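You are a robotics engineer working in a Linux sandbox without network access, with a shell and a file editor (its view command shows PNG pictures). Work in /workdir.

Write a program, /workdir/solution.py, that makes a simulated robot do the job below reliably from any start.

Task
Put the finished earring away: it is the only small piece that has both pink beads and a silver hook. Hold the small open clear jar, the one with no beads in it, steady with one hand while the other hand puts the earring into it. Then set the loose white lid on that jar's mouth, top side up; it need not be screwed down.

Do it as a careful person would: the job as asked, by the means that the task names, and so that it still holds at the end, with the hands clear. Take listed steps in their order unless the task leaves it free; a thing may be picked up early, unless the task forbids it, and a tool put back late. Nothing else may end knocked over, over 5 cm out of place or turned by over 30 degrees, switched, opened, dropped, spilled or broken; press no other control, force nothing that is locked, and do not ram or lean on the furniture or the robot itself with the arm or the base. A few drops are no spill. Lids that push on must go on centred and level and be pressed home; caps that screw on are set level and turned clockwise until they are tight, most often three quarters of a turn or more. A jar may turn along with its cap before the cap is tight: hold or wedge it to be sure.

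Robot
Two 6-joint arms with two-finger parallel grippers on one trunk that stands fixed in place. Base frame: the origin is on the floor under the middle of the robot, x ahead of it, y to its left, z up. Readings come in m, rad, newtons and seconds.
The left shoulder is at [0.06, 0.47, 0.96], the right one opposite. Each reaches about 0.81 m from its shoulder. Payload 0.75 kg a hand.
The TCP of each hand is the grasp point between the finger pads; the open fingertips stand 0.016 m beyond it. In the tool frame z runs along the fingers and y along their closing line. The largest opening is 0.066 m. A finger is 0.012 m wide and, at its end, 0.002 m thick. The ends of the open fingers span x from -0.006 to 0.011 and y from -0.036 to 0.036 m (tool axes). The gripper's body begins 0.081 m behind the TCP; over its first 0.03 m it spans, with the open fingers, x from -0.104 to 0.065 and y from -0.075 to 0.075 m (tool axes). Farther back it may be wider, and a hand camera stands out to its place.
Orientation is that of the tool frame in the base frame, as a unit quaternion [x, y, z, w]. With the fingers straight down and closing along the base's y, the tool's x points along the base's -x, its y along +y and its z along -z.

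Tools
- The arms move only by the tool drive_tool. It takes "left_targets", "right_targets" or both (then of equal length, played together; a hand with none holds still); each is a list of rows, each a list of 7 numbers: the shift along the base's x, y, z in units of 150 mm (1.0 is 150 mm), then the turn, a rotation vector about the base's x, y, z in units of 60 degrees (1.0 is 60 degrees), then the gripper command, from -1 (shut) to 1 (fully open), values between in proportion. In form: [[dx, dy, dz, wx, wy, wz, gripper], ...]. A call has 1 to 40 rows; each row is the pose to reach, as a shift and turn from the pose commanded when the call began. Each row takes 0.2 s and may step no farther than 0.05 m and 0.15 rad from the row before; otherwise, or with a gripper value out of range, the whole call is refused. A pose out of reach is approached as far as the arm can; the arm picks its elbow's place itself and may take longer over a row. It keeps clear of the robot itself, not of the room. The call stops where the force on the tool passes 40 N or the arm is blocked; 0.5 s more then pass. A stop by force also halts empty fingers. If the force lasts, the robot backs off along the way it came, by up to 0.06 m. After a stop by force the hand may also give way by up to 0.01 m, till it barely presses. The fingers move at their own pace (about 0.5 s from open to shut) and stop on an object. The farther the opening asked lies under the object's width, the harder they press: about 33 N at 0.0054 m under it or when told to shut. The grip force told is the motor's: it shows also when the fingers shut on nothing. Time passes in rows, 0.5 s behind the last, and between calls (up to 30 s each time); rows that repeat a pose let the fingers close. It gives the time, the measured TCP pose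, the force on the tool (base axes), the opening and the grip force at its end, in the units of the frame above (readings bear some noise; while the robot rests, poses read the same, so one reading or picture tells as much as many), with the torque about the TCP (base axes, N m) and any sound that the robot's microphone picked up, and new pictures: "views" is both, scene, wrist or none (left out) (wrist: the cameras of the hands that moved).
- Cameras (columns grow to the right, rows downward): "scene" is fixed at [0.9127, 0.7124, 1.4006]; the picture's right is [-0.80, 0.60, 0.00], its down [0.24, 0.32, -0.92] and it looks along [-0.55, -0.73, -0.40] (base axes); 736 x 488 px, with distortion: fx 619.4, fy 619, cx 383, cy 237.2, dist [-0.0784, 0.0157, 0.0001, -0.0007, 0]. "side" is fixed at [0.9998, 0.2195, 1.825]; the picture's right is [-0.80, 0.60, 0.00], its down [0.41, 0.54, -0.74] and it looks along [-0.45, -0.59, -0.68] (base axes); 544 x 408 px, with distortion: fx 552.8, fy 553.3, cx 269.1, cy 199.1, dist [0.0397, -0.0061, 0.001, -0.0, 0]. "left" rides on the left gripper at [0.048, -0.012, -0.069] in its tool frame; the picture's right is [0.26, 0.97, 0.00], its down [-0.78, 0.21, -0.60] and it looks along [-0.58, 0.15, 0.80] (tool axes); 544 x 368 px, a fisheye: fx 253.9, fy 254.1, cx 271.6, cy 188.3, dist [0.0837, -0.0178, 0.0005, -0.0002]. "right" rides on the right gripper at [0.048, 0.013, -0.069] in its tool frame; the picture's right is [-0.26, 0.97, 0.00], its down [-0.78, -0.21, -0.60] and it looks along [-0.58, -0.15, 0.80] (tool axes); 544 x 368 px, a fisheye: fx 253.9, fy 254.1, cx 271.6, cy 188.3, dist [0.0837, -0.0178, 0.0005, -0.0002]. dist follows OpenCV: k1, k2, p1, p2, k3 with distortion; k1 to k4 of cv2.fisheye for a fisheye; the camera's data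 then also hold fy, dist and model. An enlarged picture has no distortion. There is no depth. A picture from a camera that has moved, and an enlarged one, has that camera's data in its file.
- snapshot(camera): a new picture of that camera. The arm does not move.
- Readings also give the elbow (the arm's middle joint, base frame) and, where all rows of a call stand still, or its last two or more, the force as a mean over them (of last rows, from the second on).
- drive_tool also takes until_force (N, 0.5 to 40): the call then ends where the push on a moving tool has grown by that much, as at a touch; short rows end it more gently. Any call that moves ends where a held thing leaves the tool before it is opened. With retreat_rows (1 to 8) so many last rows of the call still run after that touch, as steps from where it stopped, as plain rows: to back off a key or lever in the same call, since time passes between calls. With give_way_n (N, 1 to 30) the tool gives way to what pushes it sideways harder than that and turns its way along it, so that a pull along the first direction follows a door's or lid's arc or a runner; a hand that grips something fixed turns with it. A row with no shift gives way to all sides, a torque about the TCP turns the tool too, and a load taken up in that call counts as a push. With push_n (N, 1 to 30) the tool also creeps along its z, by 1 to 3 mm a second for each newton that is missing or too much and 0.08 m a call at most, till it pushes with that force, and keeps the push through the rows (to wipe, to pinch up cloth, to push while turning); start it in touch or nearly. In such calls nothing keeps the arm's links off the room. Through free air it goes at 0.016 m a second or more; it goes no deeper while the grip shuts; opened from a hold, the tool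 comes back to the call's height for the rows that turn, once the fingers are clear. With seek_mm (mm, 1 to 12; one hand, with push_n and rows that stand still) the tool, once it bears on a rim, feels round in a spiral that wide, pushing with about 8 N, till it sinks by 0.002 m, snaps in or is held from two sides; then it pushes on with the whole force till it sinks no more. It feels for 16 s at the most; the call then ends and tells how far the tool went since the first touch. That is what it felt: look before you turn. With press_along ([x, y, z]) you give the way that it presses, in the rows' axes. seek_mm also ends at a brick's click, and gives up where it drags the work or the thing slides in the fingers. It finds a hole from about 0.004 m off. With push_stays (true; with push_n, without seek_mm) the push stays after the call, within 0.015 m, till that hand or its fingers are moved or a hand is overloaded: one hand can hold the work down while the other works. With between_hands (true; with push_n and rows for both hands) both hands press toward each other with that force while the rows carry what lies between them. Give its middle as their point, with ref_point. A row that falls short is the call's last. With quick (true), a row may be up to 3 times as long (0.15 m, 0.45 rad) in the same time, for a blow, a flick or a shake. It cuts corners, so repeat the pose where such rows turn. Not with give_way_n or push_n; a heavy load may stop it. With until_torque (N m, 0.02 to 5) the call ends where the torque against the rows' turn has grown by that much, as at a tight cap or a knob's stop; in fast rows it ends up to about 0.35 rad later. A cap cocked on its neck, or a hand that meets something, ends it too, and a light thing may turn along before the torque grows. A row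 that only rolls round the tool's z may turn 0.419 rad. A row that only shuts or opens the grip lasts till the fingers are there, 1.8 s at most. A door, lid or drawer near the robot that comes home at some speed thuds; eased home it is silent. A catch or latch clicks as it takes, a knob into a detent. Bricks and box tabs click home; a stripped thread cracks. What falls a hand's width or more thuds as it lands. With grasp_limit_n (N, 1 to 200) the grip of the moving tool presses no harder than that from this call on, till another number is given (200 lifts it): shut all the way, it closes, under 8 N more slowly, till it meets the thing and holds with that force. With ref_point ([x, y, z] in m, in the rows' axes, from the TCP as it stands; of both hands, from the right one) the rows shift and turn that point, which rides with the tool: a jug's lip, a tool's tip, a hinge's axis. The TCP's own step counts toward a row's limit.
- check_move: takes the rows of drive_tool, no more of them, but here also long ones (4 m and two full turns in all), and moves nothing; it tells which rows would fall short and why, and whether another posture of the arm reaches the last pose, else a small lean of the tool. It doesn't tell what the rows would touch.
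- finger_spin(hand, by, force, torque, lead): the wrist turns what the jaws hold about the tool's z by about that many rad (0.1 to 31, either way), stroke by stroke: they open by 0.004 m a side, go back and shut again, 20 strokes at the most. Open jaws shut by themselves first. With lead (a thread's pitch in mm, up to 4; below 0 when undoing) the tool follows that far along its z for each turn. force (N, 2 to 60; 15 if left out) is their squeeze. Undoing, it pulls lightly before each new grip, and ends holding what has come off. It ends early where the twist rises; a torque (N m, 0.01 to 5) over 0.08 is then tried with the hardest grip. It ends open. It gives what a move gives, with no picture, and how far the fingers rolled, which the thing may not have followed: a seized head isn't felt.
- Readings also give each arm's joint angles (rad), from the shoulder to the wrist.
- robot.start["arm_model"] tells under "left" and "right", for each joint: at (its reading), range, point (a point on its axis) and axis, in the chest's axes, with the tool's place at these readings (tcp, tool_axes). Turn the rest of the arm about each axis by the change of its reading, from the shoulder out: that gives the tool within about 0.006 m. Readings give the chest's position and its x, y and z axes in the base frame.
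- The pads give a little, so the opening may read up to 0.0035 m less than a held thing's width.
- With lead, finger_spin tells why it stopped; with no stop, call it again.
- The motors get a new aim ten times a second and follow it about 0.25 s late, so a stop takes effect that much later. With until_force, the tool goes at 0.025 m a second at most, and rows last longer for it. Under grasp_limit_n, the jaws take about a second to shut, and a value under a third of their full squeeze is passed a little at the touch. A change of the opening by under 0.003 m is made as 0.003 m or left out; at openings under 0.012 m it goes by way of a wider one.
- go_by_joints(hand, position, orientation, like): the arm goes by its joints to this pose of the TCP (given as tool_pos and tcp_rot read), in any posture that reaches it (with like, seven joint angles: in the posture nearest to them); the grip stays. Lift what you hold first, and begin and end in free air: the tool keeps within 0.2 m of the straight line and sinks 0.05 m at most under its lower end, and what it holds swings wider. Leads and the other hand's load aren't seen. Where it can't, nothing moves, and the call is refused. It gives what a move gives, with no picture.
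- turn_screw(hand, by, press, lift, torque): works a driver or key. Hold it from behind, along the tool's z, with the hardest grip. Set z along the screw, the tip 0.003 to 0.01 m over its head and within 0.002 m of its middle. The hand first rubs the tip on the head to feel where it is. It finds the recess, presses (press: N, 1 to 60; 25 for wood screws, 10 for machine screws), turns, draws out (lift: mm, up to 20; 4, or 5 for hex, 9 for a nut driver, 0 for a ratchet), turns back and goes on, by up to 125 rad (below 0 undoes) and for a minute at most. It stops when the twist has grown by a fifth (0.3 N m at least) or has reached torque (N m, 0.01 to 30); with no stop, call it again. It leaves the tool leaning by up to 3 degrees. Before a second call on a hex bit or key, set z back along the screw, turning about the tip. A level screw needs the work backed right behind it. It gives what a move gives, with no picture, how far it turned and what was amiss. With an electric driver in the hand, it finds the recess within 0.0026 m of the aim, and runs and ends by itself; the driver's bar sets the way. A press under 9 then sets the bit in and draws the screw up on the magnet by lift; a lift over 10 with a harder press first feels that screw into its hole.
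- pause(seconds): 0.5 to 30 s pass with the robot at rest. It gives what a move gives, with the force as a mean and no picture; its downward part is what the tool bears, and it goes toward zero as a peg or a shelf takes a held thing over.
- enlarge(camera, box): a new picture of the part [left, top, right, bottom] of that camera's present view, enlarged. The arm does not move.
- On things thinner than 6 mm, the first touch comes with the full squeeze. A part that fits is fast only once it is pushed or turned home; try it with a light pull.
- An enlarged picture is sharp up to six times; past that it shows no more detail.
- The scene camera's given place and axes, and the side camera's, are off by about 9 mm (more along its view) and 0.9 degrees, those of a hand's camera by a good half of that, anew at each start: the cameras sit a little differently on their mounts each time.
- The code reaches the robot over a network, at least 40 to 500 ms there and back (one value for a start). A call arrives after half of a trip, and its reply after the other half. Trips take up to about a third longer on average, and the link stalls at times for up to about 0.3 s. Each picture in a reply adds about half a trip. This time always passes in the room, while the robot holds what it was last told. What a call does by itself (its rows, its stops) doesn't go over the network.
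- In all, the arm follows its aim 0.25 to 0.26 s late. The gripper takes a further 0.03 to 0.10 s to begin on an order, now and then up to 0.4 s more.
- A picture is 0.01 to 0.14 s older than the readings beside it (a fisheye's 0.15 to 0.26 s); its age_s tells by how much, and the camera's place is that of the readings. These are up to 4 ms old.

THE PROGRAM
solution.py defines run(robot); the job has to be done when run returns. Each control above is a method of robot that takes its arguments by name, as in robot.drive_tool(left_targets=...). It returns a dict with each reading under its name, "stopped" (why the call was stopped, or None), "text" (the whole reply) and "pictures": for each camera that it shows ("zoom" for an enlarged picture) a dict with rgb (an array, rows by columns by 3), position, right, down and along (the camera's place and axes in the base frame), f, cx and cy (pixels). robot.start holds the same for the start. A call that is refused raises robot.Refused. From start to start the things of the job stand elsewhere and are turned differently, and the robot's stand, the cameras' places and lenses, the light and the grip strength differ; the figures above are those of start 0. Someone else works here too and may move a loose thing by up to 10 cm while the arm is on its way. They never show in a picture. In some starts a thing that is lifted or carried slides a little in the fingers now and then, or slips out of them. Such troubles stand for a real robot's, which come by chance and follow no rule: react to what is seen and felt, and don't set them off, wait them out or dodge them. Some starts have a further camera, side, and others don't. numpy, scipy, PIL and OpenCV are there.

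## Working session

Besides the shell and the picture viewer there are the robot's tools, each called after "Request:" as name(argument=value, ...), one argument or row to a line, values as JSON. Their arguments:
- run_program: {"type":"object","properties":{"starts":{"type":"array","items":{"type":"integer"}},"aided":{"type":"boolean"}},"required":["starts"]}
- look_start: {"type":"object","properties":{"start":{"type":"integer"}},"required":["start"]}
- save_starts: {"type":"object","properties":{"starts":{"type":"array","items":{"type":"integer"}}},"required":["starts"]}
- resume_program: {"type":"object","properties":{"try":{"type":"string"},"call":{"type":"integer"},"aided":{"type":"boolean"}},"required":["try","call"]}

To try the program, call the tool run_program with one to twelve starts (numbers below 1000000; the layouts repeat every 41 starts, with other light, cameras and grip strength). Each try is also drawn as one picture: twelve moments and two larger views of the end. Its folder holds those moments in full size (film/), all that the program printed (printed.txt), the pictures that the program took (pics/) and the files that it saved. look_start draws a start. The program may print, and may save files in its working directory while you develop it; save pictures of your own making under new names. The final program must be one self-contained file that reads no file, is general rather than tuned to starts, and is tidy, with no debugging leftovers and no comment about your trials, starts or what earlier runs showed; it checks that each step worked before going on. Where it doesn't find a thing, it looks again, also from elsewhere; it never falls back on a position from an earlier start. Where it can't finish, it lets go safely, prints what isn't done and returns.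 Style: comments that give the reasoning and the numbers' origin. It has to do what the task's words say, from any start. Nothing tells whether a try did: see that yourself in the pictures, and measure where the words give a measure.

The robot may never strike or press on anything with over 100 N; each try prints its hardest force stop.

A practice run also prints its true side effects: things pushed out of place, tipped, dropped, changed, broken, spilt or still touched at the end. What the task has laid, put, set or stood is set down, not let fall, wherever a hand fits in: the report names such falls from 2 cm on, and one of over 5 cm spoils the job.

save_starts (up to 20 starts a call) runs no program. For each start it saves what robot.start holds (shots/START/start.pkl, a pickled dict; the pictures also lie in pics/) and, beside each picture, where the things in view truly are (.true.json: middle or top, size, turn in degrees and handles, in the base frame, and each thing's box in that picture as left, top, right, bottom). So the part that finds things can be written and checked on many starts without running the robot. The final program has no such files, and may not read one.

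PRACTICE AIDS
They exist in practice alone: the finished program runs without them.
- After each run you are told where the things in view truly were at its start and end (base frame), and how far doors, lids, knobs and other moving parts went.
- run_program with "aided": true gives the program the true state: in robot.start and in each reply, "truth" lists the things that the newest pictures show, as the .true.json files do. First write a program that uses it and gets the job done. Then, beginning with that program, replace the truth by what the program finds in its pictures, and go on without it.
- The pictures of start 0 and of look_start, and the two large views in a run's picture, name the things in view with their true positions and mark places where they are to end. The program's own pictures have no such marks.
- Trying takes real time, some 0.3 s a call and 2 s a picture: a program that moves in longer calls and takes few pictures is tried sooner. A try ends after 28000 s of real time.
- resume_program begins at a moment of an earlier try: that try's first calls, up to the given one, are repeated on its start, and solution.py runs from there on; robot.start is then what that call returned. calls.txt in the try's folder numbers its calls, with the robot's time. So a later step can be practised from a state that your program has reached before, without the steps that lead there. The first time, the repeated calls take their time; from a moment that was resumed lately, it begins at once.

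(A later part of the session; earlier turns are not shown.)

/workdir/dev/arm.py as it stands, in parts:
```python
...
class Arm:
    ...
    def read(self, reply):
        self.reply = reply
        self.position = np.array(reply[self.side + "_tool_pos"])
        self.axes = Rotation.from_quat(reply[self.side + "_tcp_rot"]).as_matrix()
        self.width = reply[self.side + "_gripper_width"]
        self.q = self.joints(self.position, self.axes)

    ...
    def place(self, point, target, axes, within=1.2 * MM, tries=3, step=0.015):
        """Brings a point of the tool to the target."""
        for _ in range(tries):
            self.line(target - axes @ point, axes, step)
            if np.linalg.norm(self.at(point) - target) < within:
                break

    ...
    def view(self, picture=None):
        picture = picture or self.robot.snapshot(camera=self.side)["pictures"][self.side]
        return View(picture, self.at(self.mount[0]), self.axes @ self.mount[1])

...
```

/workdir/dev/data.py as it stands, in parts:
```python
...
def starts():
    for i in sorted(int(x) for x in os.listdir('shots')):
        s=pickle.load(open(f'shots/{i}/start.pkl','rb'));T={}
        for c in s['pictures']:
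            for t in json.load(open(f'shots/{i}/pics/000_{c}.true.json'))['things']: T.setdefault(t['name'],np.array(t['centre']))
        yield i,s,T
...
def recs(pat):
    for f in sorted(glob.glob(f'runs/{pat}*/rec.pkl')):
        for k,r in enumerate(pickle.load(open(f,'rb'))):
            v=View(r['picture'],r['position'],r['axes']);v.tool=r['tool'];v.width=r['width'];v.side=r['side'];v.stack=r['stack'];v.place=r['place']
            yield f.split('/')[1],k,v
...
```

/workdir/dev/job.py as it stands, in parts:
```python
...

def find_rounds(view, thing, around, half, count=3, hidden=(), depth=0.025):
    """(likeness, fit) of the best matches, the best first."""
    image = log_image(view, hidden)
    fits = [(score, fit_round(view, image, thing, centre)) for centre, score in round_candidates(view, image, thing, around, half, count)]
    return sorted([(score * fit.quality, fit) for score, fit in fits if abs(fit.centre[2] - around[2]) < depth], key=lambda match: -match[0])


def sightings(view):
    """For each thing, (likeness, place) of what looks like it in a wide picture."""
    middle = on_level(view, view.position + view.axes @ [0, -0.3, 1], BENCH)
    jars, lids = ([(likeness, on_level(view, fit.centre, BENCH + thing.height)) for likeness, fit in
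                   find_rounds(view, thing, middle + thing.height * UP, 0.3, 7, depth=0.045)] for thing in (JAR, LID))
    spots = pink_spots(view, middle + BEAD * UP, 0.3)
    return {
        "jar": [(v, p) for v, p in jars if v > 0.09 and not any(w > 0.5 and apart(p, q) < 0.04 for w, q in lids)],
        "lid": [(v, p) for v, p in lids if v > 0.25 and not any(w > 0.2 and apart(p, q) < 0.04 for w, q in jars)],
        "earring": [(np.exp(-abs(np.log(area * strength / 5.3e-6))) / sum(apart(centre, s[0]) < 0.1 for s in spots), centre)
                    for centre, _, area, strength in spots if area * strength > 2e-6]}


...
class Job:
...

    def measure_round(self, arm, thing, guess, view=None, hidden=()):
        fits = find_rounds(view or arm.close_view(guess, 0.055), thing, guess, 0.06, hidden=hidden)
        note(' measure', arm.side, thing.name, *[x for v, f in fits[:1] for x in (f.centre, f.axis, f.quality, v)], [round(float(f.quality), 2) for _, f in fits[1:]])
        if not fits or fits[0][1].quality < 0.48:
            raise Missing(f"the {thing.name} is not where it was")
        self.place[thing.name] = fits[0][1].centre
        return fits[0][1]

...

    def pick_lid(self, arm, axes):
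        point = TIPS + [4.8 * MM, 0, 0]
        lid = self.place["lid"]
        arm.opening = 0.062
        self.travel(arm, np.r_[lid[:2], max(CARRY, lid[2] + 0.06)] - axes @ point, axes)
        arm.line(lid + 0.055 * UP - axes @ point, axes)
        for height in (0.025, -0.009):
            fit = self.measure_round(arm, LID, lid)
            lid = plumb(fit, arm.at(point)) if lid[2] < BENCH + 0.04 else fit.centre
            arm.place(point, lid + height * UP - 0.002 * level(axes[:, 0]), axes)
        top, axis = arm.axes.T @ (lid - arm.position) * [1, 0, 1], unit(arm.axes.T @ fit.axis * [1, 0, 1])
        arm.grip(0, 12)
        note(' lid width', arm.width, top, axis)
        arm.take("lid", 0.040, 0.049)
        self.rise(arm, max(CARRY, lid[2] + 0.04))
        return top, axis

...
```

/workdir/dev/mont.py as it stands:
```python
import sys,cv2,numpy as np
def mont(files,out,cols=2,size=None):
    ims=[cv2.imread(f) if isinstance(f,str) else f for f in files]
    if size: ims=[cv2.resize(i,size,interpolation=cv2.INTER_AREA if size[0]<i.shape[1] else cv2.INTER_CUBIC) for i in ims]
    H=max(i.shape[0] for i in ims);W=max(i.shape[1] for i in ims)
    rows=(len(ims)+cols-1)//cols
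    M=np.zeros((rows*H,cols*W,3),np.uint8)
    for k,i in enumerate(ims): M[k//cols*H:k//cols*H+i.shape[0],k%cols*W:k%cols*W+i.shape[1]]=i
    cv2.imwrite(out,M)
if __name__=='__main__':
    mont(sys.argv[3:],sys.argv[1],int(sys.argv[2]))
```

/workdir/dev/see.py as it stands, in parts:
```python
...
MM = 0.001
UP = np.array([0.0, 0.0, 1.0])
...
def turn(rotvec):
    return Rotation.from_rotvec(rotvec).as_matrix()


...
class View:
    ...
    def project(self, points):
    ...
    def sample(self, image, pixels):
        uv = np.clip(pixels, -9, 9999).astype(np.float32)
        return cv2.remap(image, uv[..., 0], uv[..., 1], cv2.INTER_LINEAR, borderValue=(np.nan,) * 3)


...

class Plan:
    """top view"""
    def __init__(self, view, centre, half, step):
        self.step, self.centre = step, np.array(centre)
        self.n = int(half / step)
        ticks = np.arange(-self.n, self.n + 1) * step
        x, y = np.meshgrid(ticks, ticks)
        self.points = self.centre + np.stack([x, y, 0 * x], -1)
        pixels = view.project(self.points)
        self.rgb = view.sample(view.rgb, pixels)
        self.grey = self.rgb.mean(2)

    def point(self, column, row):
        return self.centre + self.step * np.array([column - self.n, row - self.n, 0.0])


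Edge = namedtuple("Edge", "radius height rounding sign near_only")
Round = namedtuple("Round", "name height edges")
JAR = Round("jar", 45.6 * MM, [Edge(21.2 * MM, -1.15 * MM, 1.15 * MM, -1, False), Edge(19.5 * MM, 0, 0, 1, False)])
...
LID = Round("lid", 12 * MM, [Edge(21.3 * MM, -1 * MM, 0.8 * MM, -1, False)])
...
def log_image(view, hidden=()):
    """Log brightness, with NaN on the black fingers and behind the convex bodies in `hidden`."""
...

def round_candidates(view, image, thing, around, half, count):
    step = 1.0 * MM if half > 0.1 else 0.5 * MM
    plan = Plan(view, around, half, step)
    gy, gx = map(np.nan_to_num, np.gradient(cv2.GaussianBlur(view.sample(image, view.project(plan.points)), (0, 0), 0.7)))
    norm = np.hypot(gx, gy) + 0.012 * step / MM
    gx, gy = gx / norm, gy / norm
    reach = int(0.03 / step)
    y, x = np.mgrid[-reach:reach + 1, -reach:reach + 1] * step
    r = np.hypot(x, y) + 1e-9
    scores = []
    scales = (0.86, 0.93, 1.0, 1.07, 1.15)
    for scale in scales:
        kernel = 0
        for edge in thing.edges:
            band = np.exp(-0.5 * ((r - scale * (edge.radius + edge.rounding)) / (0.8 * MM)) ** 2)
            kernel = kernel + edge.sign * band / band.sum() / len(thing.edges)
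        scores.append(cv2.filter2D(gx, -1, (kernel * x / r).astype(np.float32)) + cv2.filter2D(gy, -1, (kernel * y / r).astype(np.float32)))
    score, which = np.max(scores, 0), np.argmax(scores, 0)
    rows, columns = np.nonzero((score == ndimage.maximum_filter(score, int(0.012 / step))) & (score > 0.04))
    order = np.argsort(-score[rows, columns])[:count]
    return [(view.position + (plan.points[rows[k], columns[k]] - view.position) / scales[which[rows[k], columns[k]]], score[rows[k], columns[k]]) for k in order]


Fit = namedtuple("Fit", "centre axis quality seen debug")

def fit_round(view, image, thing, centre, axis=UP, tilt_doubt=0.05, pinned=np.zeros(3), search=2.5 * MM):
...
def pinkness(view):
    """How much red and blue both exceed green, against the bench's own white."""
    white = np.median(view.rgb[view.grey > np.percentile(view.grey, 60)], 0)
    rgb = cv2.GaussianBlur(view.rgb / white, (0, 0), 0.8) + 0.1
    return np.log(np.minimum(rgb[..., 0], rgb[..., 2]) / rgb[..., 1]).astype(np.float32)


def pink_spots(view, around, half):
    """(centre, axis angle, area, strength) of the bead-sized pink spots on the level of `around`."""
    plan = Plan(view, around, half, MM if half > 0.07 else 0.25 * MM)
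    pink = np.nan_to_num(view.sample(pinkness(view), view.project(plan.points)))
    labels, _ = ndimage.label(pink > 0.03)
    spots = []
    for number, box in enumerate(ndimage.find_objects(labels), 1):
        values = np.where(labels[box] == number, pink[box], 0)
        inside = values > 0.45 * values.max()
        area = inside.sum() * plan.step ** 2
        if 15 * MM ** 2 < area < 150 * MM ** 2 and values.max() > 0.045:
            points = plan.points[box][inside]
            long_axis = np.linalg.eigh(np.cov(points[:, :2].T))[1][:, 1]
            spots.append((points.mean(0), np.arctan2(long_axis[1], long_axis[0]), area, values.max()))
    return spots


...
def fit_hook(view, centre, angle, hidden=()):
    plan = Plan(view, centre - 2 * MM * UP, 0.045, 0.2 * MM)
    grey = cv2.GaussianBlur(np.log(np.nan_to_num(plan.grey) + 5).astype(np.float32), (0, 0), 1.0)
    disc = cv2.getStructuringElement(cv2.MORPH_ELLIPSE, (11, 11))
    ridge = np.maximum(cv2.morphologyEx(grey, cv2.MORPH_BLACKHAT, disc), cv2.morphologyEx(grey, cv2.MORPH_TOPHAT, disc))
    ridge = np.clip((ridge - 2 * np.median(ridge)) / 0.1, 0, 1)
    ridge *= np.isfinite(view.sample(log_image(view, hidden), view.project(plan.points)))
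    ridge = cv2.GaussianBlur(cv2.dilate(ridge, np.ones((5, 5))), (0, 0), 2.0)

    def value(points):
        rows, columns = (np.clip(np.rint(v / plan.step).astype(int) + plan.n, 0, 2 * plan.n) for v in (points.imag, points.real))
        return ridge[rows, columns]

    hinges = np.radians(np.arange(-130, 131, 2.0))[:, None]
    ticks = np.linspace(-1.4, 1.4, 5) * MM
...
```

View /workdir/v/a.png

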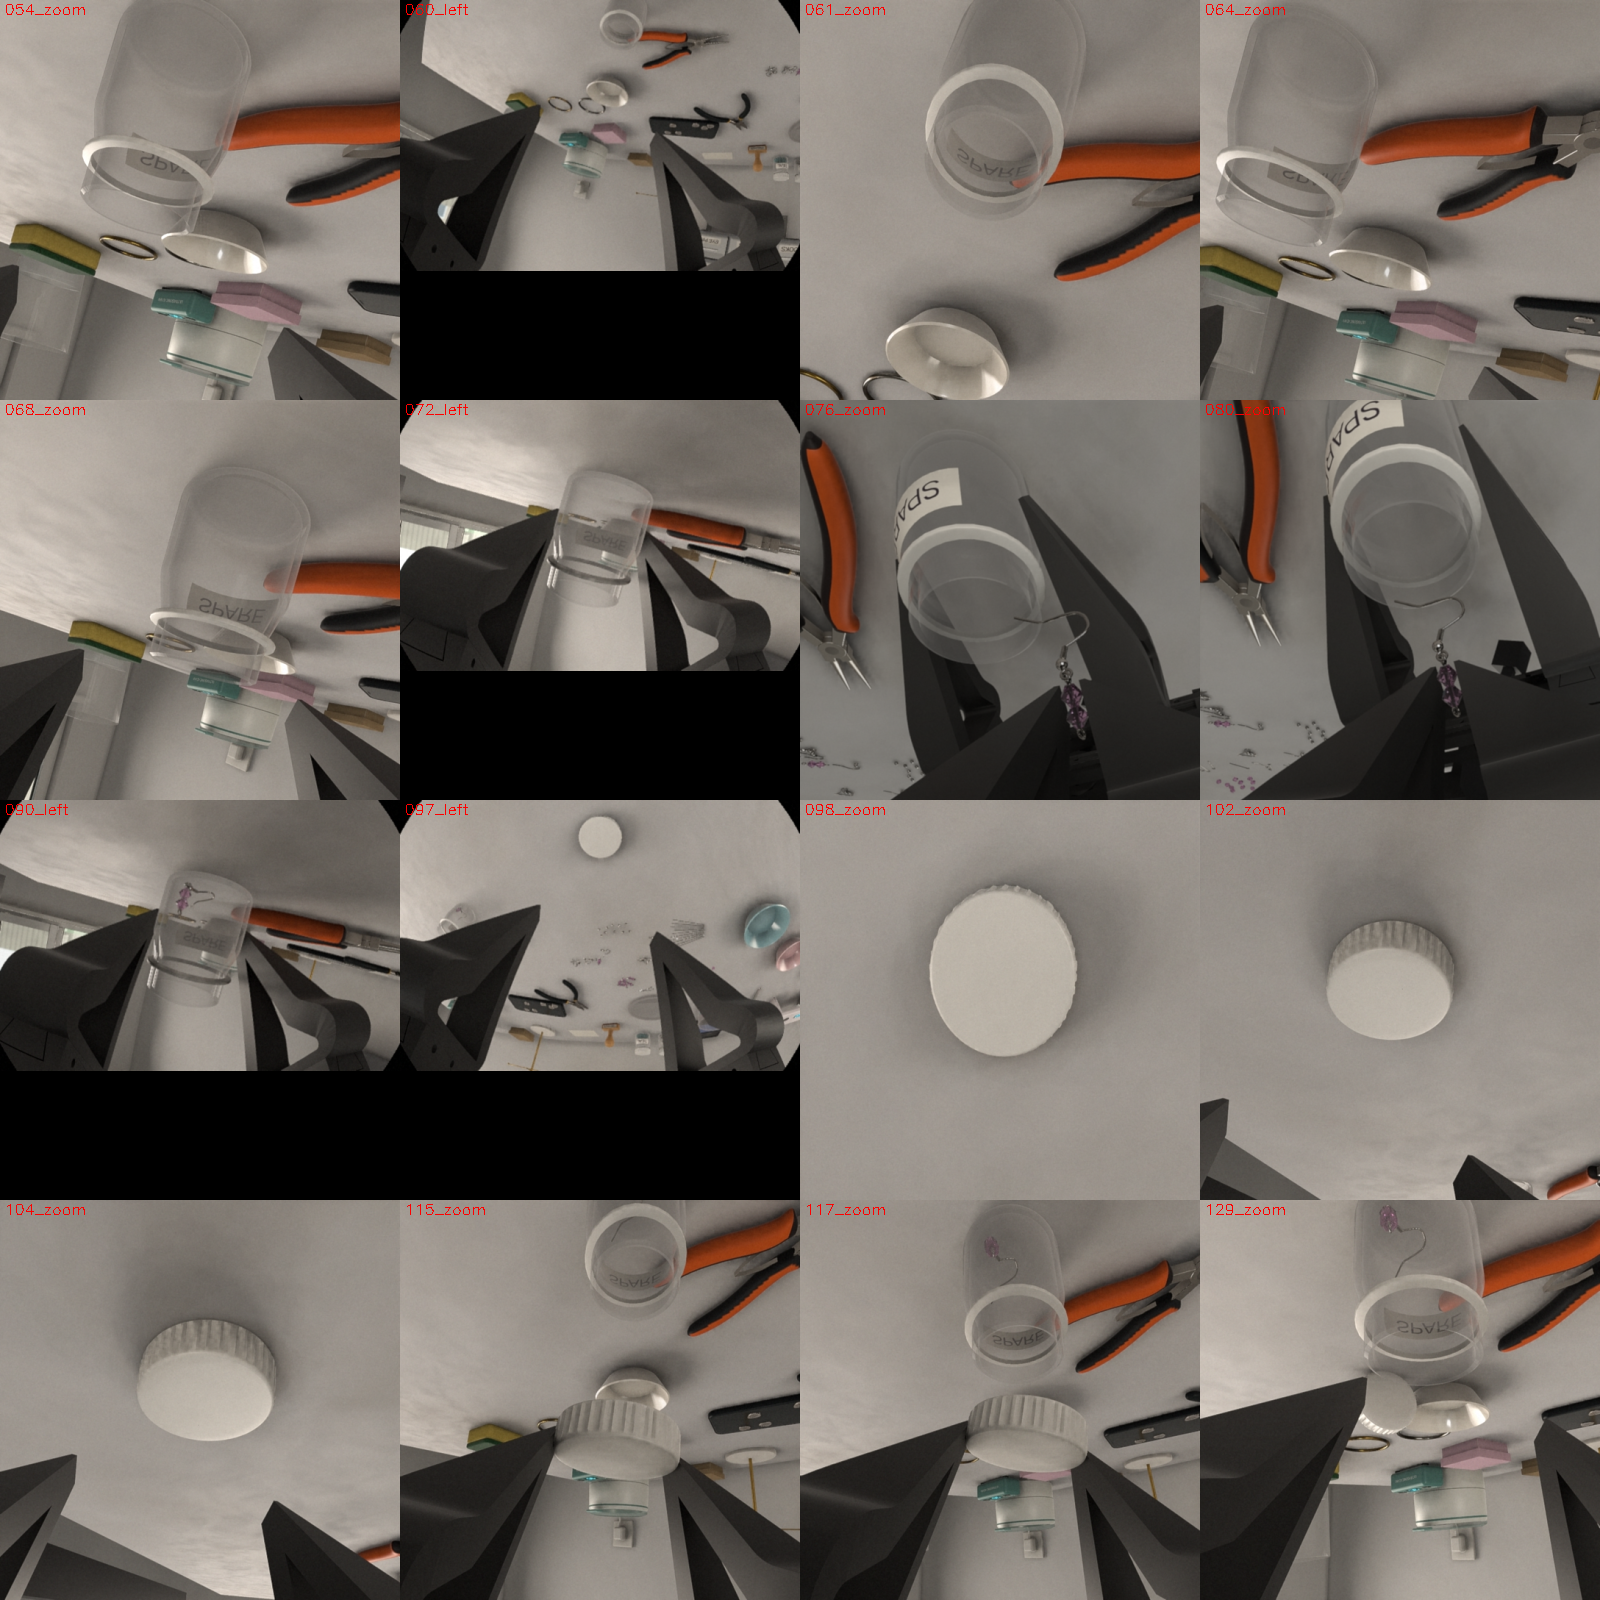

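```bash
cd /workdir; cat > dev/t13.py <<'EOF'
from data import *
from job import *
from mont import mont
import time
ims=[]
for run,k,v in recs('032'):
    if v.stack[0]=='close_view' and (('measure_round' in v.stack and 'pick_lid' not in v.stack) or 'set_lid' in v.stack) and 'jar' in v.place:
        g=v.place['jar'];image=log_image(v)
        out=[]
        t=time.time()
        c=round_candidates(v,image,JAR,g,0.06,3)
        for centre,score in c:
            f=fit_round(v,image,JAR,centre);f2=fit_round(v,image,JAR,f.centre,f.axis);f3=fit_round(v,image,JAR,f2.centre,f2.axis)
            out.append((round(score,2),round(f.quality,2),round(f2.quality,2),round(f3.quality,2)))
            if len(out)==1: F=f3
        print(run,k,v.side,v.stack[1:3],np.array(out).tolist(),F.centre,F.axis,round(time.time()-t,2))
        im=v.rgb.astype(np.uint8)[...,::-1].copy()
        for p,a in zip(*F.debug[:2]): cv2.circle(im,tuple(int(x) for x in np.nan_to_num(p)),2,(0,255,0) if a>0.5 else (0,0,255),-1)
        cv2.putText(im,f'{run[4:]} {k}',(4,24),0,0.8,(0,0,255),2)
        ims.append(cv2.resize(im,(400,400),interpolation=cv2.INTER_AREA))
mont(ims,'v/a.png',5)
EOF
python dev/t13.py
```

```text
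032_start2 15 left ['measure_round', 'hold_jar'] [[0.41999998688697815, 0.88, 0.87, 0.87], [0.14000000059604645, 0.45, 0.43, 0.42], [0.12999999523162842, 0.4, 0.42, 0.42]] [ 0.4682 -0.0256  0.8065] [-0.0183 -0.0044  0.9998] 0.58
032_start2 16 left ['measure_round', 'hold_jar'] [[0.44999998807907104, 0.81, 0.81, 0.81], [0.15000000596046448, 0.28, 0.29, 0.28], [0.14000000059604645, 0.4, 0.44, 0.43]] [ 0.4675 -0.0249  0.8059] [-0.0142 -0.0078  0.9999] 0.59
032_start2 18 right ['measure_round', 'insert'] [[0.4300000071525574, 0.49, 0.5, 0.49], [0.18000000715255737, 0.54, 0.54, 0.54], [0.11999999731779099, 0.22, 0.25, 0.25]] [ 0.4663 -0.031   0.8179] [ 0.0659 -0.1626  0.9845] 1.14
032_start2 19 right ['measure_round', 'insert'] [[0.47999998927116394, 0.95, 0.95, 0.95], [0.17000000178813934, 0.33, 0.3, 0.31], [0.14000000059604645, 0.44, 0.45, 0.45]] [ 0.4663 -0.0277  0.8102] [0.0196 0.0107 0.9998] 1.05
032_start2 22 left ['measure_round', 'confirm'] [] [ 0.4663 -0.0277  0.8102] [0.0196 0.0107 0.9998] 0.11
032_start2 25 left ['set_lid', 'close_jar'] [[0.5, 0.86, 0.86, 0.86], [0.14000000059604645, 0.21, 0.21, 0.21], [0.14000000059604645, 0.24, 0.24, 0.26]] [ 0.4671 -0.0291  0.809 ] [0.0099 0.01   0.9999] 1.2
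032_start2 26 left ['set_lid', 'close_jar'] [[0.4000000059604645, 0.72, 0.72, 0.72], [0.14000000059604645, 0.39, 0.29, 0.28], [0.14000000059604645, 0.34, 0.33, 0.31]] [ 0.4672 -0.029   0.8086] [0.0147 0.0031 0.9999] 0.78
032_start2 27 left ['measure_round', 'set_lid'] [[0.25, 0.55, 0.53, 0.53], [0.11999999731779099, 0.37, 0.39, 0.37], [0.10000000149011612, 0.28, 0.29, 0.29]] [ 0.4749 -0.0272  0.8259] [-0.011  -0.0388  0.9992] 0.44
032_start22 16 left ['measure_round', 'hold_jar'] [[0.33000001311302185, 0.38, 0.45, 0.38], [0.23000000417232513, 0.27, 0.26, 0.32], [0.18000000715255737, 0.37, 0.39, 0.43]] [ 0.442  -0.0442  0.8324] [ 0.013  -0.1898  0.9817] 0.47
032_start22 19 left ['measure_round', 'hold_jar'] [[0.4000000059604645, 0.9, 0.9, 0.9], [0.1599999964237213, 0.2, 0.21, 0.21], [0.15000000596046448, 0.38, 0.32, 0.37]] [ 0.4564 -0.0996  0.7965] [-0.0469 -0.0463  0.9978] 0.41
032_start22 20 left ['measure_round', 'hold_jar'] [[0.2800000011920929, 0.68, 0.76, 0.76], [0.25, 0.77, 0.77, 0.76], [0.20000000298023224, 0.31, 0.31, 0.32]] [ 0.4609 -0.1055  0.801 ] [-0.0495 -0.0389  0.998 ] 0.37
032_start22 22 right ['measure_round', 'insert'] [[0.4099999964237213, 0.89, 0.9, 0.9], [0.20000000298023224, 0.5, 0.51, 0.5], [0.15000000596046448, 0.25, 0.23, 0.22]] [ 0.4756 -0.0884  0.8136] [-0.0197 -0.0388  0.9991] 0.39
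032_start22 23 right ['measure_round', 'insert'] [[0.3499999940395355, 0.92, 0.93, 0.94], [0.17000000178813934, 0.45, 0.46, 0.44], [0.11999999731779099, 0.27, 0.28, 0.28]] [ 0.4762 -0.0885  0.8128] [-0.0147 -0.0384  0.9992] 0.42
032_start22 26 left ['measure_round', 'confirm'] [] [ 0.4762 -0.0885  0.8128] [-0.0147 -0.0384  0.9992] 0.05
032_start22 29 left ['set_lid', 'close_jar'] [[0.36000001430511475, 0.93, 0.93, 0.93], [0.2199999988079071, 0.24, 0.27, 0.23], [0.10999999940395355, 0.23, 0.31, 0.28]] [ 0.4858 -0.0734  0.799 ] [-0.0298 -0.1416  0.9895] 0.4
032_start22 30 left ['set_lid', 'close_jar'] [[0.36000001430511475, 0.55, 0.55, 0.56], [0.1899999976158142, 0.34, 0.34, 0.35], [0.1599999964237213, 0.36, 0.38, 0.39]] [ 0.4884 -0.0809  0.7956] [ 0.0506 -0.0966  0.994 ] 0.46
032_start22 31 left ['measure_round', 'set_lid'] [[0.3799999952316284, 0.91, 0.92, 0.92], [0.20999999344348907, 0.34, 0.26, 0.25], [0.17000000178813934, 0.37, 0.36, 0.41]] [ 0.4916 -0.0787  0.7982] [-0.0346 -0.1378  0.9899] 0.41
```

View /workdir/v/a.png

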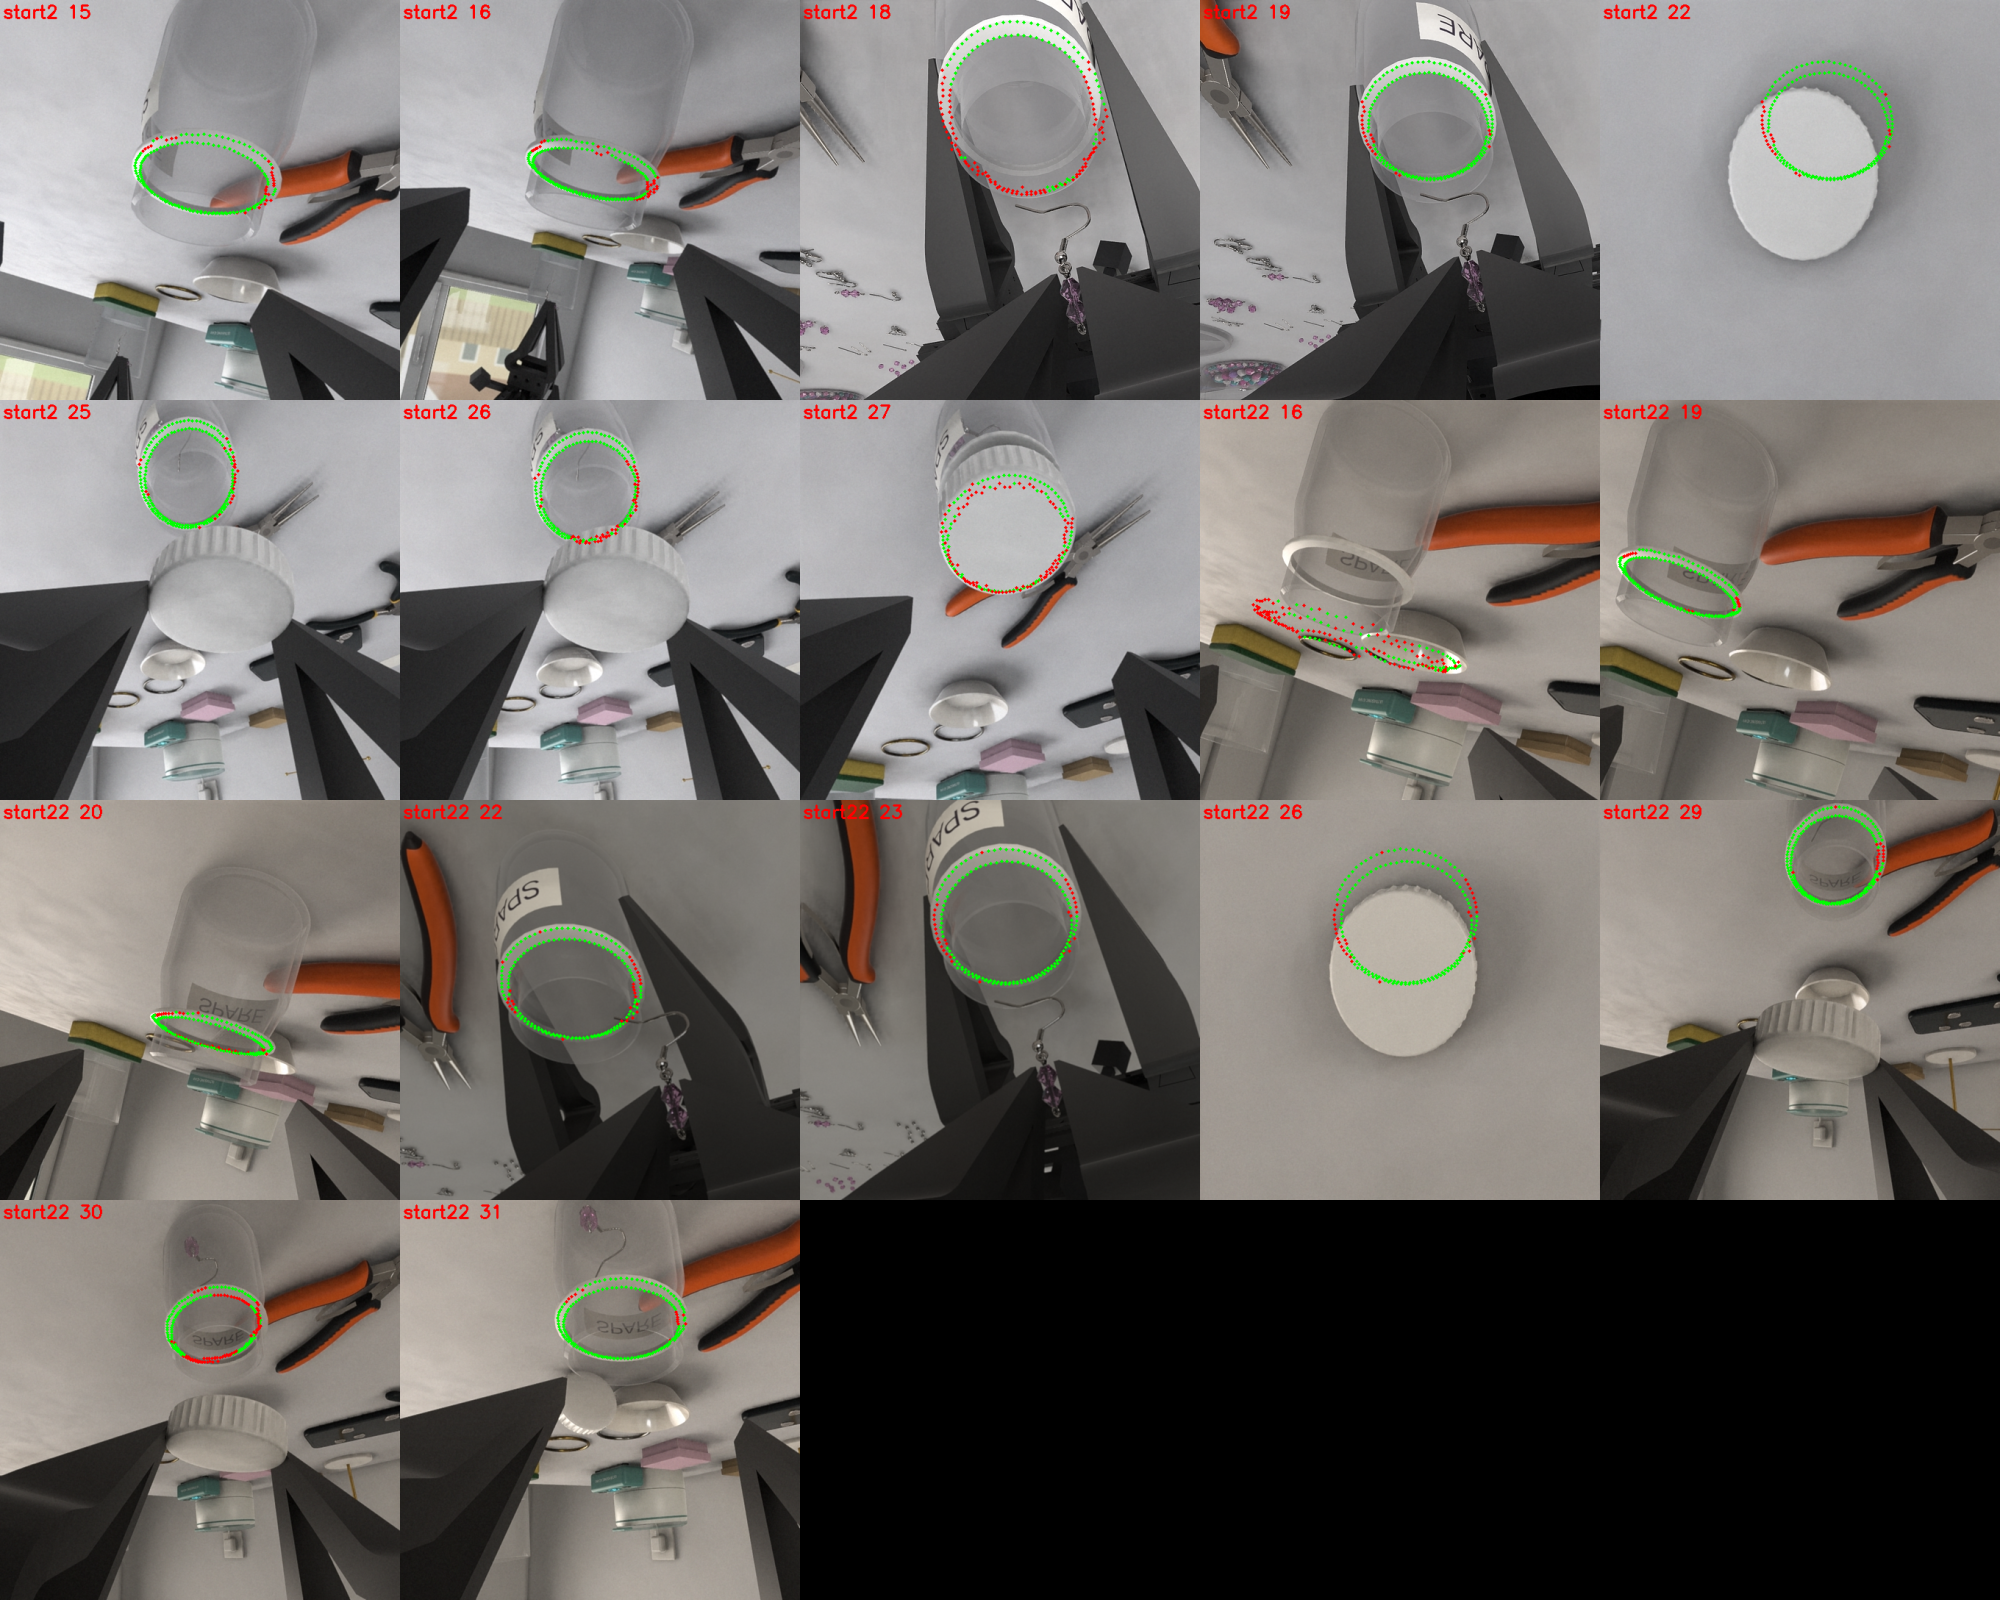

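```bash
cd /workdir; python - <<'EOF'
s=open('dev/see.py').read()
old=s[s.index("class Plan:"):s.index("Edge = namedtuple")]
new='''class Plan:
    """top view"""
    def __init__(self, view, centre, half, step, axes=np.eye(3)):
        self.step, self.n = step, int(half / step)
        ticks = np.arange(-self.n, self.n + 1) * step
        x, y = np.meshgrid(ticks, ticks)
        self.points = centre + np.stack([x, y, 0 * x], -1) @ axes.T
        self.view, self.pixels = view, view.project(self.points)

    def of(self, image):
        return self.view.sample(image, self.pixels)


'''
s=s.replace(old,new)
old=s[s.index("def round_candidates"):s.index("Fit = namedtuple")]
new='''def round_candidates(view, image, thing, around, half, wide):
    """(score, centre, axis) of the circles that match the thing's edges, the best first."""
    step, tilts, scales = (MM, [0], 1.07 ** np.arange(-2, 3)) if wide else (0.6 * MM, [-0.1, 0, 0.1], 1.06 ** np.arange(-5, 6))
    reach = int(0.033 / step)
    y, x = np.mgrid[-reach:reach + 1, -reach:reach + 1] * step
    r = np.hypot(x, y) + 1e-9
    kernels = []
    for scale in scales:
        bands = [np.exp(-0.5 * ((r - scale * (edge.radius + edge.rounding)) / (0.8 * MM)) ** 2) for edge in thing.edges]
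        kernel = np.mean([edge.sign * band / band.sum() for edge, band in zip(thing.edges, bands)], 0)
        kernels.append([(kernel * v / r).astype(np.float32) for v in (x, y)])
    found = []
    for tilt in product(tilts, tilts, [0]):
        plan = Plan(view, around, half, step, turn(tilt))
        gy, gx = map(np.nan_to_num, np.gradient(cv2.GaussianBlur(plan.of(image), (0, 0), 0.7)))
        norm = np.hypot(gx, gy) + 0.012 * step / MM
        scores = [cv2.filter2D(gx / norm, -1, kx) + cv2.filter2D(gy / norm, -1, ky) for kx, ky in kernels]
        score, which = np.max(scores, 0), np.argmax(scores, 0)
        for peak in zip(*np.nonzero((score == ndimage.maximum_filter(score, int(0.012 / step))) & (score > 0.04))):
            found.append((score[peak], view.position + (plan.points[peak] - view.position) / scales[which[peak]], turn(tilt) @ UP))
    return sorted(found, key=lambda candidate: -candidate[0])


'''
s=s.replace(old,new)
s=s.replace("np.nan_to_num(view.sample(pinkness(view), view.project(plan.points)))","np.nan_to_num(plan.of(pinkness(view)))")
s=s.replace("np.nan_to_num(plan.grey)","np.nan_to_num(plan.of(view.grey))")
s=s.replace("np.isfinite(view.sample(log_image(view, hidden), view.project(plan.points)))","np.isfinite(plan.of(log_image(view, hidden)))")
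open('dev/see.py','w').write(s)
s=open('dev/job.py').read()
old=s[s.index("def find_rounds"):s.index("def sightings")]
new='''def find_rounds(view, thing, around, wide=False, hidden=()):
    """(likeness, fit) of the best matches, the best first."""
    image = log_image(view, hidden)
    half, count = (0.3, 7) if wide else (0.08, 4)
    fits = [(score, fit_round(view, image, thing, centre, axis)) for score, centre, axis in round_candidates(view, image, thing, around, half, wide)[:count]]
    return sorted([(score * fit.quality, fit) for score, fit in fits if abs(fit.centre[2] - around[2]) < (0.045 if wide else 0.03)], key=lambda match: -match[0])


'''
s=s.replace(old,new)
s=s.replace("find_rounds(view, thing, middle + thing.height * UP, 0.3, 7, depth=0.045)","find_rounds(view, thing, middle + thing.height * UP, wide=True)")
s=s.replace("thing, guess, 0.06, hidden=hidden)","thing, guess, hidden=hidden)")
open('dev/job.py','w').write(s)
EOF
cat > dev/t13.py <<'EOF'
from data import *
from job import *
from mont import mont
import time,sys
ims=[]
for run,k,v in recs(sys.argv[1]):
    if v.stack[0]=='close_view' and ('measure_round' in v.stack or 'set_lid' in v.stack) and 'jar' in v.place and 'confirm' not in v.stack:
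        lid='pick_lid' in v.stack or v.stack[1:3]==['measure_round','set_lid']
        t=time.time()
        fs=find_rounds(v,LID if lid else JAR,v.place['lid' if lid else 'jar'])
        if not fs: print(run,k,'none');continue
        F=fs[0][1]
        print(run[4:],k,v.side,v.stack[1:3],[(round(float(a),2),round(float(f.quality),2)) for a,f in fs],F.centre,F.axis,round(time.time()-t,2))
        im=v.rgb.astype(np.uint8)[...,::-1].copy()
        for p,a in zip(*F.debug[:2]): cv2.circle(im,tuple(int(x) for x in np.nan_to_num(p)),2,(0,255,0) if a>0.5 else (0,0,255),-1)
        cv2.putText(im,f'{run[4:]} {k}',(4,24),0,0.8,(0,0,255),2)
        ims.append(cv2.resize(im,(320,320),interpolation=cv2.INTER_AREA))
mont(ims,'v/a.png',5)
EOF
python dev/t13.py 032
cat > dev/t14.py <<'EOF'
from data import *
L=np.array([0.06,0.47]);Rr=np.array([0.06,-0.47])
for i,s,T in starts():
    if i>40: continue
    d=lambda n,S: round(float(np.linalg.norm(T[n][:2]-S)),2) if n in T else None
    print(i,'jar L/R',d('spare bead jar',L),d('spare bead jar',Rr),'lid',d('jar lid',L),d('jar lid',Rr),'ear',d('bead drop',L),d('bead drop',Rr),end=' | ' if i%2 else '\n')
EOF
python dev/t14.py
```

```text
start2 15 left ['measure_round', 'hold_jar'] [(0.4, 0.88), (0.29, 0.87), (0.16, 0.5), (0.12, 0.31)] [ 0.4682 -0.0256  0.8066] [-0.0181 -0.0045  0.9998] 1.34
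start2 16 left ['measure_round', 'hold_jar'] [(0.36, 0.81), (0.2, 0.69), (0.15, 0.48), (0.09, 0.3)] [ 0.4675 -0.0249  0.8059] [-0.0142 -0.0076  0.9999] 1.34
start2 18 right ['measure_round', 'insert'] [(0.46, 0.93), (0.24, 0.53), (0.23, 0.5), (0.23, 0.51)] [ 0.4665 -0.0282  0.8098] [0.0189 0.0107 0.9998] 1.27
start2 19 right ['measure_round', 'insert'] [(0.46, 0.95), (0.44, 0.95), (0.43, 0.95), (0.4, 0.94)] [ 0.4663 -0.0277  0.8102] [0.0183 0.0097 0.9998] 1.02
start2 23 left ['measure_round', 'pick_lid'] [(0.62, 0.89), (0.58, 0.88), (0.52, 0.76), (0.51, 0.78)] [0.4274 0.1656 0.7747] [0.0198 0.0041 0.9998] 1.04
start2 24 left ['measure_round', 'pick_lid'] [(0.64, 0.89), (0.58, 0.89), (0.58, 0.9), (0.54, 0.87)] [0.4266 0.1653 0.7741] [0.0107 0.0117 0.9999] 0.98
start2 25 left ['set_lid', 'close_jar'] [(0.45, 0.86), (0.39, 0.88), (0.38, 0.86), (0.38, 0.85)] [ 0.4671 -0.0291  0.809 ] [0.0092 0.0092 0.9999] 1.02
start2 26 left ['set_lid', 'close_jar'] [(0.3, 0.72), (0.3, 0.73), (0.29, 0.73), (0.23, 0.56)] [ 0.4672 -0.029   0.8086] [0.0136 0.0025 0.9999] 1.02
start2 27 left ['measure_round', 'set_lid'] [(0.44, 0.86), (0.37, 0.76), (0.36, 0.72), (0.35, 0.68)] [ 0.4741 -0.0264  0.827 ] [-0.0089 -0.0283  0.9996] 1.04
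start22 16 left ['measure_round', 'hold_jar'] [(0.35, 0.91), (0.32, 0.91), (0.13, 0.38), (0.1, 0.29)] [ 0.4584 -0.0993  0.7963] [-0.0416 -0.0533  0.9977] 1.12
start22 19 left ['measure_round', 'hold_jar'] [(0.33, 0.91), (0.32, 0.89), (0.16, 0.45), (0.13, 0.35)] [ 0.4565 -0.0997  0.7965] [-0.0471 -0.046   0.9978] 1.03
start22 20 left ['measure_round', 'hold_jar'] [(0.27, 0.77), (0.19, 0.69), (0.13, 0.47), (0.12, 0.41)] [ 0.4609 -0.1055  0.801 ] [-0.0496 -0.0387  0.998 ] 1.03
start22 22 right ['measure_round', 'insert'] [(0.45, 0.9), (0.39, 0.89), (0.39, 0.9), (0.38, 0.9)] [ 0.4756 -0.0882  0.8134] [-0.0164 -0.0422  0.999 ] 1.05
start22 23 right ['measure_round', 'insert'] [(0.33, 0.95), (0.33, 0.92), (0.32, 0.93), (0.31, 0.94)] [ 0.4762 -0.0884  0.8126] [-0.0147 -0.0454  0.9989] 1.03
start22 27 left ['measure_round', 'pick_lid'] [(0.72, 0.94), (0.67, 0.94), (0.66, 0.96), (0.61, 0.96)] [0.4204 0.1781 0.7678] [ 0.0043 -0.0416  0.9991] 0.99
start22 28 left ['measure_round', 'pick_lid'] [(0.72, 0.97), (0.67, 0.97), (0.61, 0.97), (0.6, 0.97)] [0.4235 0.1742 0.7683] [ 0.0025 -0.0366  0.9993] 0.98
start22 29 left ['set_lid', 'close_jar'] [(0.44, 0.93), (0.42, 0.92), (0.37, 0.92), (0.1, 0.28)] [ 0.4858 -0.0734  0.799 ] [-0.0294 -0.1397  0.9898] 1.06
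start22 30 left ['set_lid', 'close_jar'] [(0.44, 0.88), (0.41, 0.87), (0.21, 0.55), (0.21, 0.54)] [ 0.4868 -0.0789  0.8   ] [-0.0357 -0.1372  0.9899] 1.05
start22 31 left ['measure_round', 'set_lid'] [(0.33, 0.59), (0.29, 0.63), (0.28, 0.6), (0.21, 0.48)] [ 0.5283 -0.1157  0.8133] [ 0.0885 -0.1348  0.9869] 1.05
0 jar L/R 1.14 0.42 lid 1.16 0.58 ear None None
1 jar L/R 0.67 0.5 lid 0.55 0.72 ear 0.8 0.5 | 2 jar L/R 0.64 0.6 lid 0.48 0.74 ear 0.8 0.54
3 jar L/R 0.67 0.55 lid 0.47 0.67 ear 0.73 0.46 | 4 jar L/R 0.57 0.54 lid 0.41 0.76 ear 0.57 0.6
5 jar L/R 0.56 0.7 lid 0.56 0.79 ear 0.72 0.49 | 6 jar L/R 0.51 0.63 lid 0.44 0.72 ear 0.63 0.51
7 jar L/R 0.53 0.57 lid 0.44 0.72 ear 0.59 0.45 | 8 jar L/R 0.6 0.47 lid 0.54 0.65 ear 0.72 0.57
9 jar L/R 0.5 0.61 lid 0.44 0.72 ear 0.62 0.43 | 10 jar L/R 0.7 0.53 lid 0.55 0.72 ear 0.82 0.52
11 jar L/R 0.49 0.58 lid 0.47 0.67 ear 0.62 0.49 | 12 jar L/R 0.52 0.59 lid 0.47 0.67 ear 0.58 0.51
13 jar L/R 0.64 0.55 lid 0.48 0.74 ear 0.74 0.49 | 14 jar L/R 0.66 0.53 lid 0.48 0.74 ear 0.77 0.41
15 jar L/R 0.51 0.61 lid 0.51 0.7 ear 0.66 0.5 | 16 jar L/R 0.62 0.49 lid 0.47 0.67 ear 0.72 0.43
17 jar L/R 0.5 0.64 lid 0.48 0.74 ear 0.76 0.48 | 18 jar L/R 0.65 0.57 lid 0.51 0.63 ear 0.71 0.41
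19 jar L/R 0.54 0.56 lid 0.47 0.67 ear 0.59 0.5 | 20 jar L/R 0.6 0.65 lid 0.47 0.67 ear 0.68 0.56
21 jar L/R 0.54 0.7 lid 0.49 0.81 ear 0.63 0.51 | 22 jar L/R 0.7 0.56 lid 0.48 0.74 ear 0.69 0.48
23 jar L/R 0.7 0.57 lid 0.51 0.7 ear 0.62 0.53 | 24 jar L/R 0.55 0.68 lid 0.44 0.72 ear 0.57 0.54
25 jar L/R 0.57 0.52 lid 0.54 0.65 ear 0.73 0.56 | 26 jar L/R 0.67 0.55 lid 0.51 0.63 ear 0.65 0.48
27 jar L/R 0.73 0.55 lid 0.54 0.65 ear 0.77 0.53 | 28 jar L/R 0.65 0.61 lid 0.48 0.74 ear None None
29 jar L/R 0.53 0.57 lid 0.48 0.74 ear 0.71 0.46 | 30 jar L/R 0.68 0.47 lid 0.51 0.63 ear 0.73 0.48
31 jar L/R 0.67 0.58 lid 0.51 0.7 ear 0.63 0.55 | 32 jar L/R 0.64 0.66 lid 0.54 0.65 ear 0.71 0.36
33 jar L/R 0.53 0.54 lid 0.47 0.67 ear 0.72 0.37 | 34 jar L/R 0.66 0.52 lid 0.55 0.72 ear 0.69 0.59
35 jar L/R 0.51 0.61 lid 0.54 0.65 ear 0.67 0.52 | 36 jar L/R 0.61 0.7 lid 0.49 0.81 ear 0.71 0.48
37 jar L/R 0.69 0.61 lid 0.55 0.72 ear 0.7 0.46 | 38 jar L/R 0.57 0.54 lid 0.54 0.65 ear 0.67 0.45
39 jar L/R 0.64 0.5 lid 0.47 0.67 ear 0.68 0.41 | 40 jar L/R 0.51 0.56 lid 0.48 0.74 ear 0.66 0.57
```

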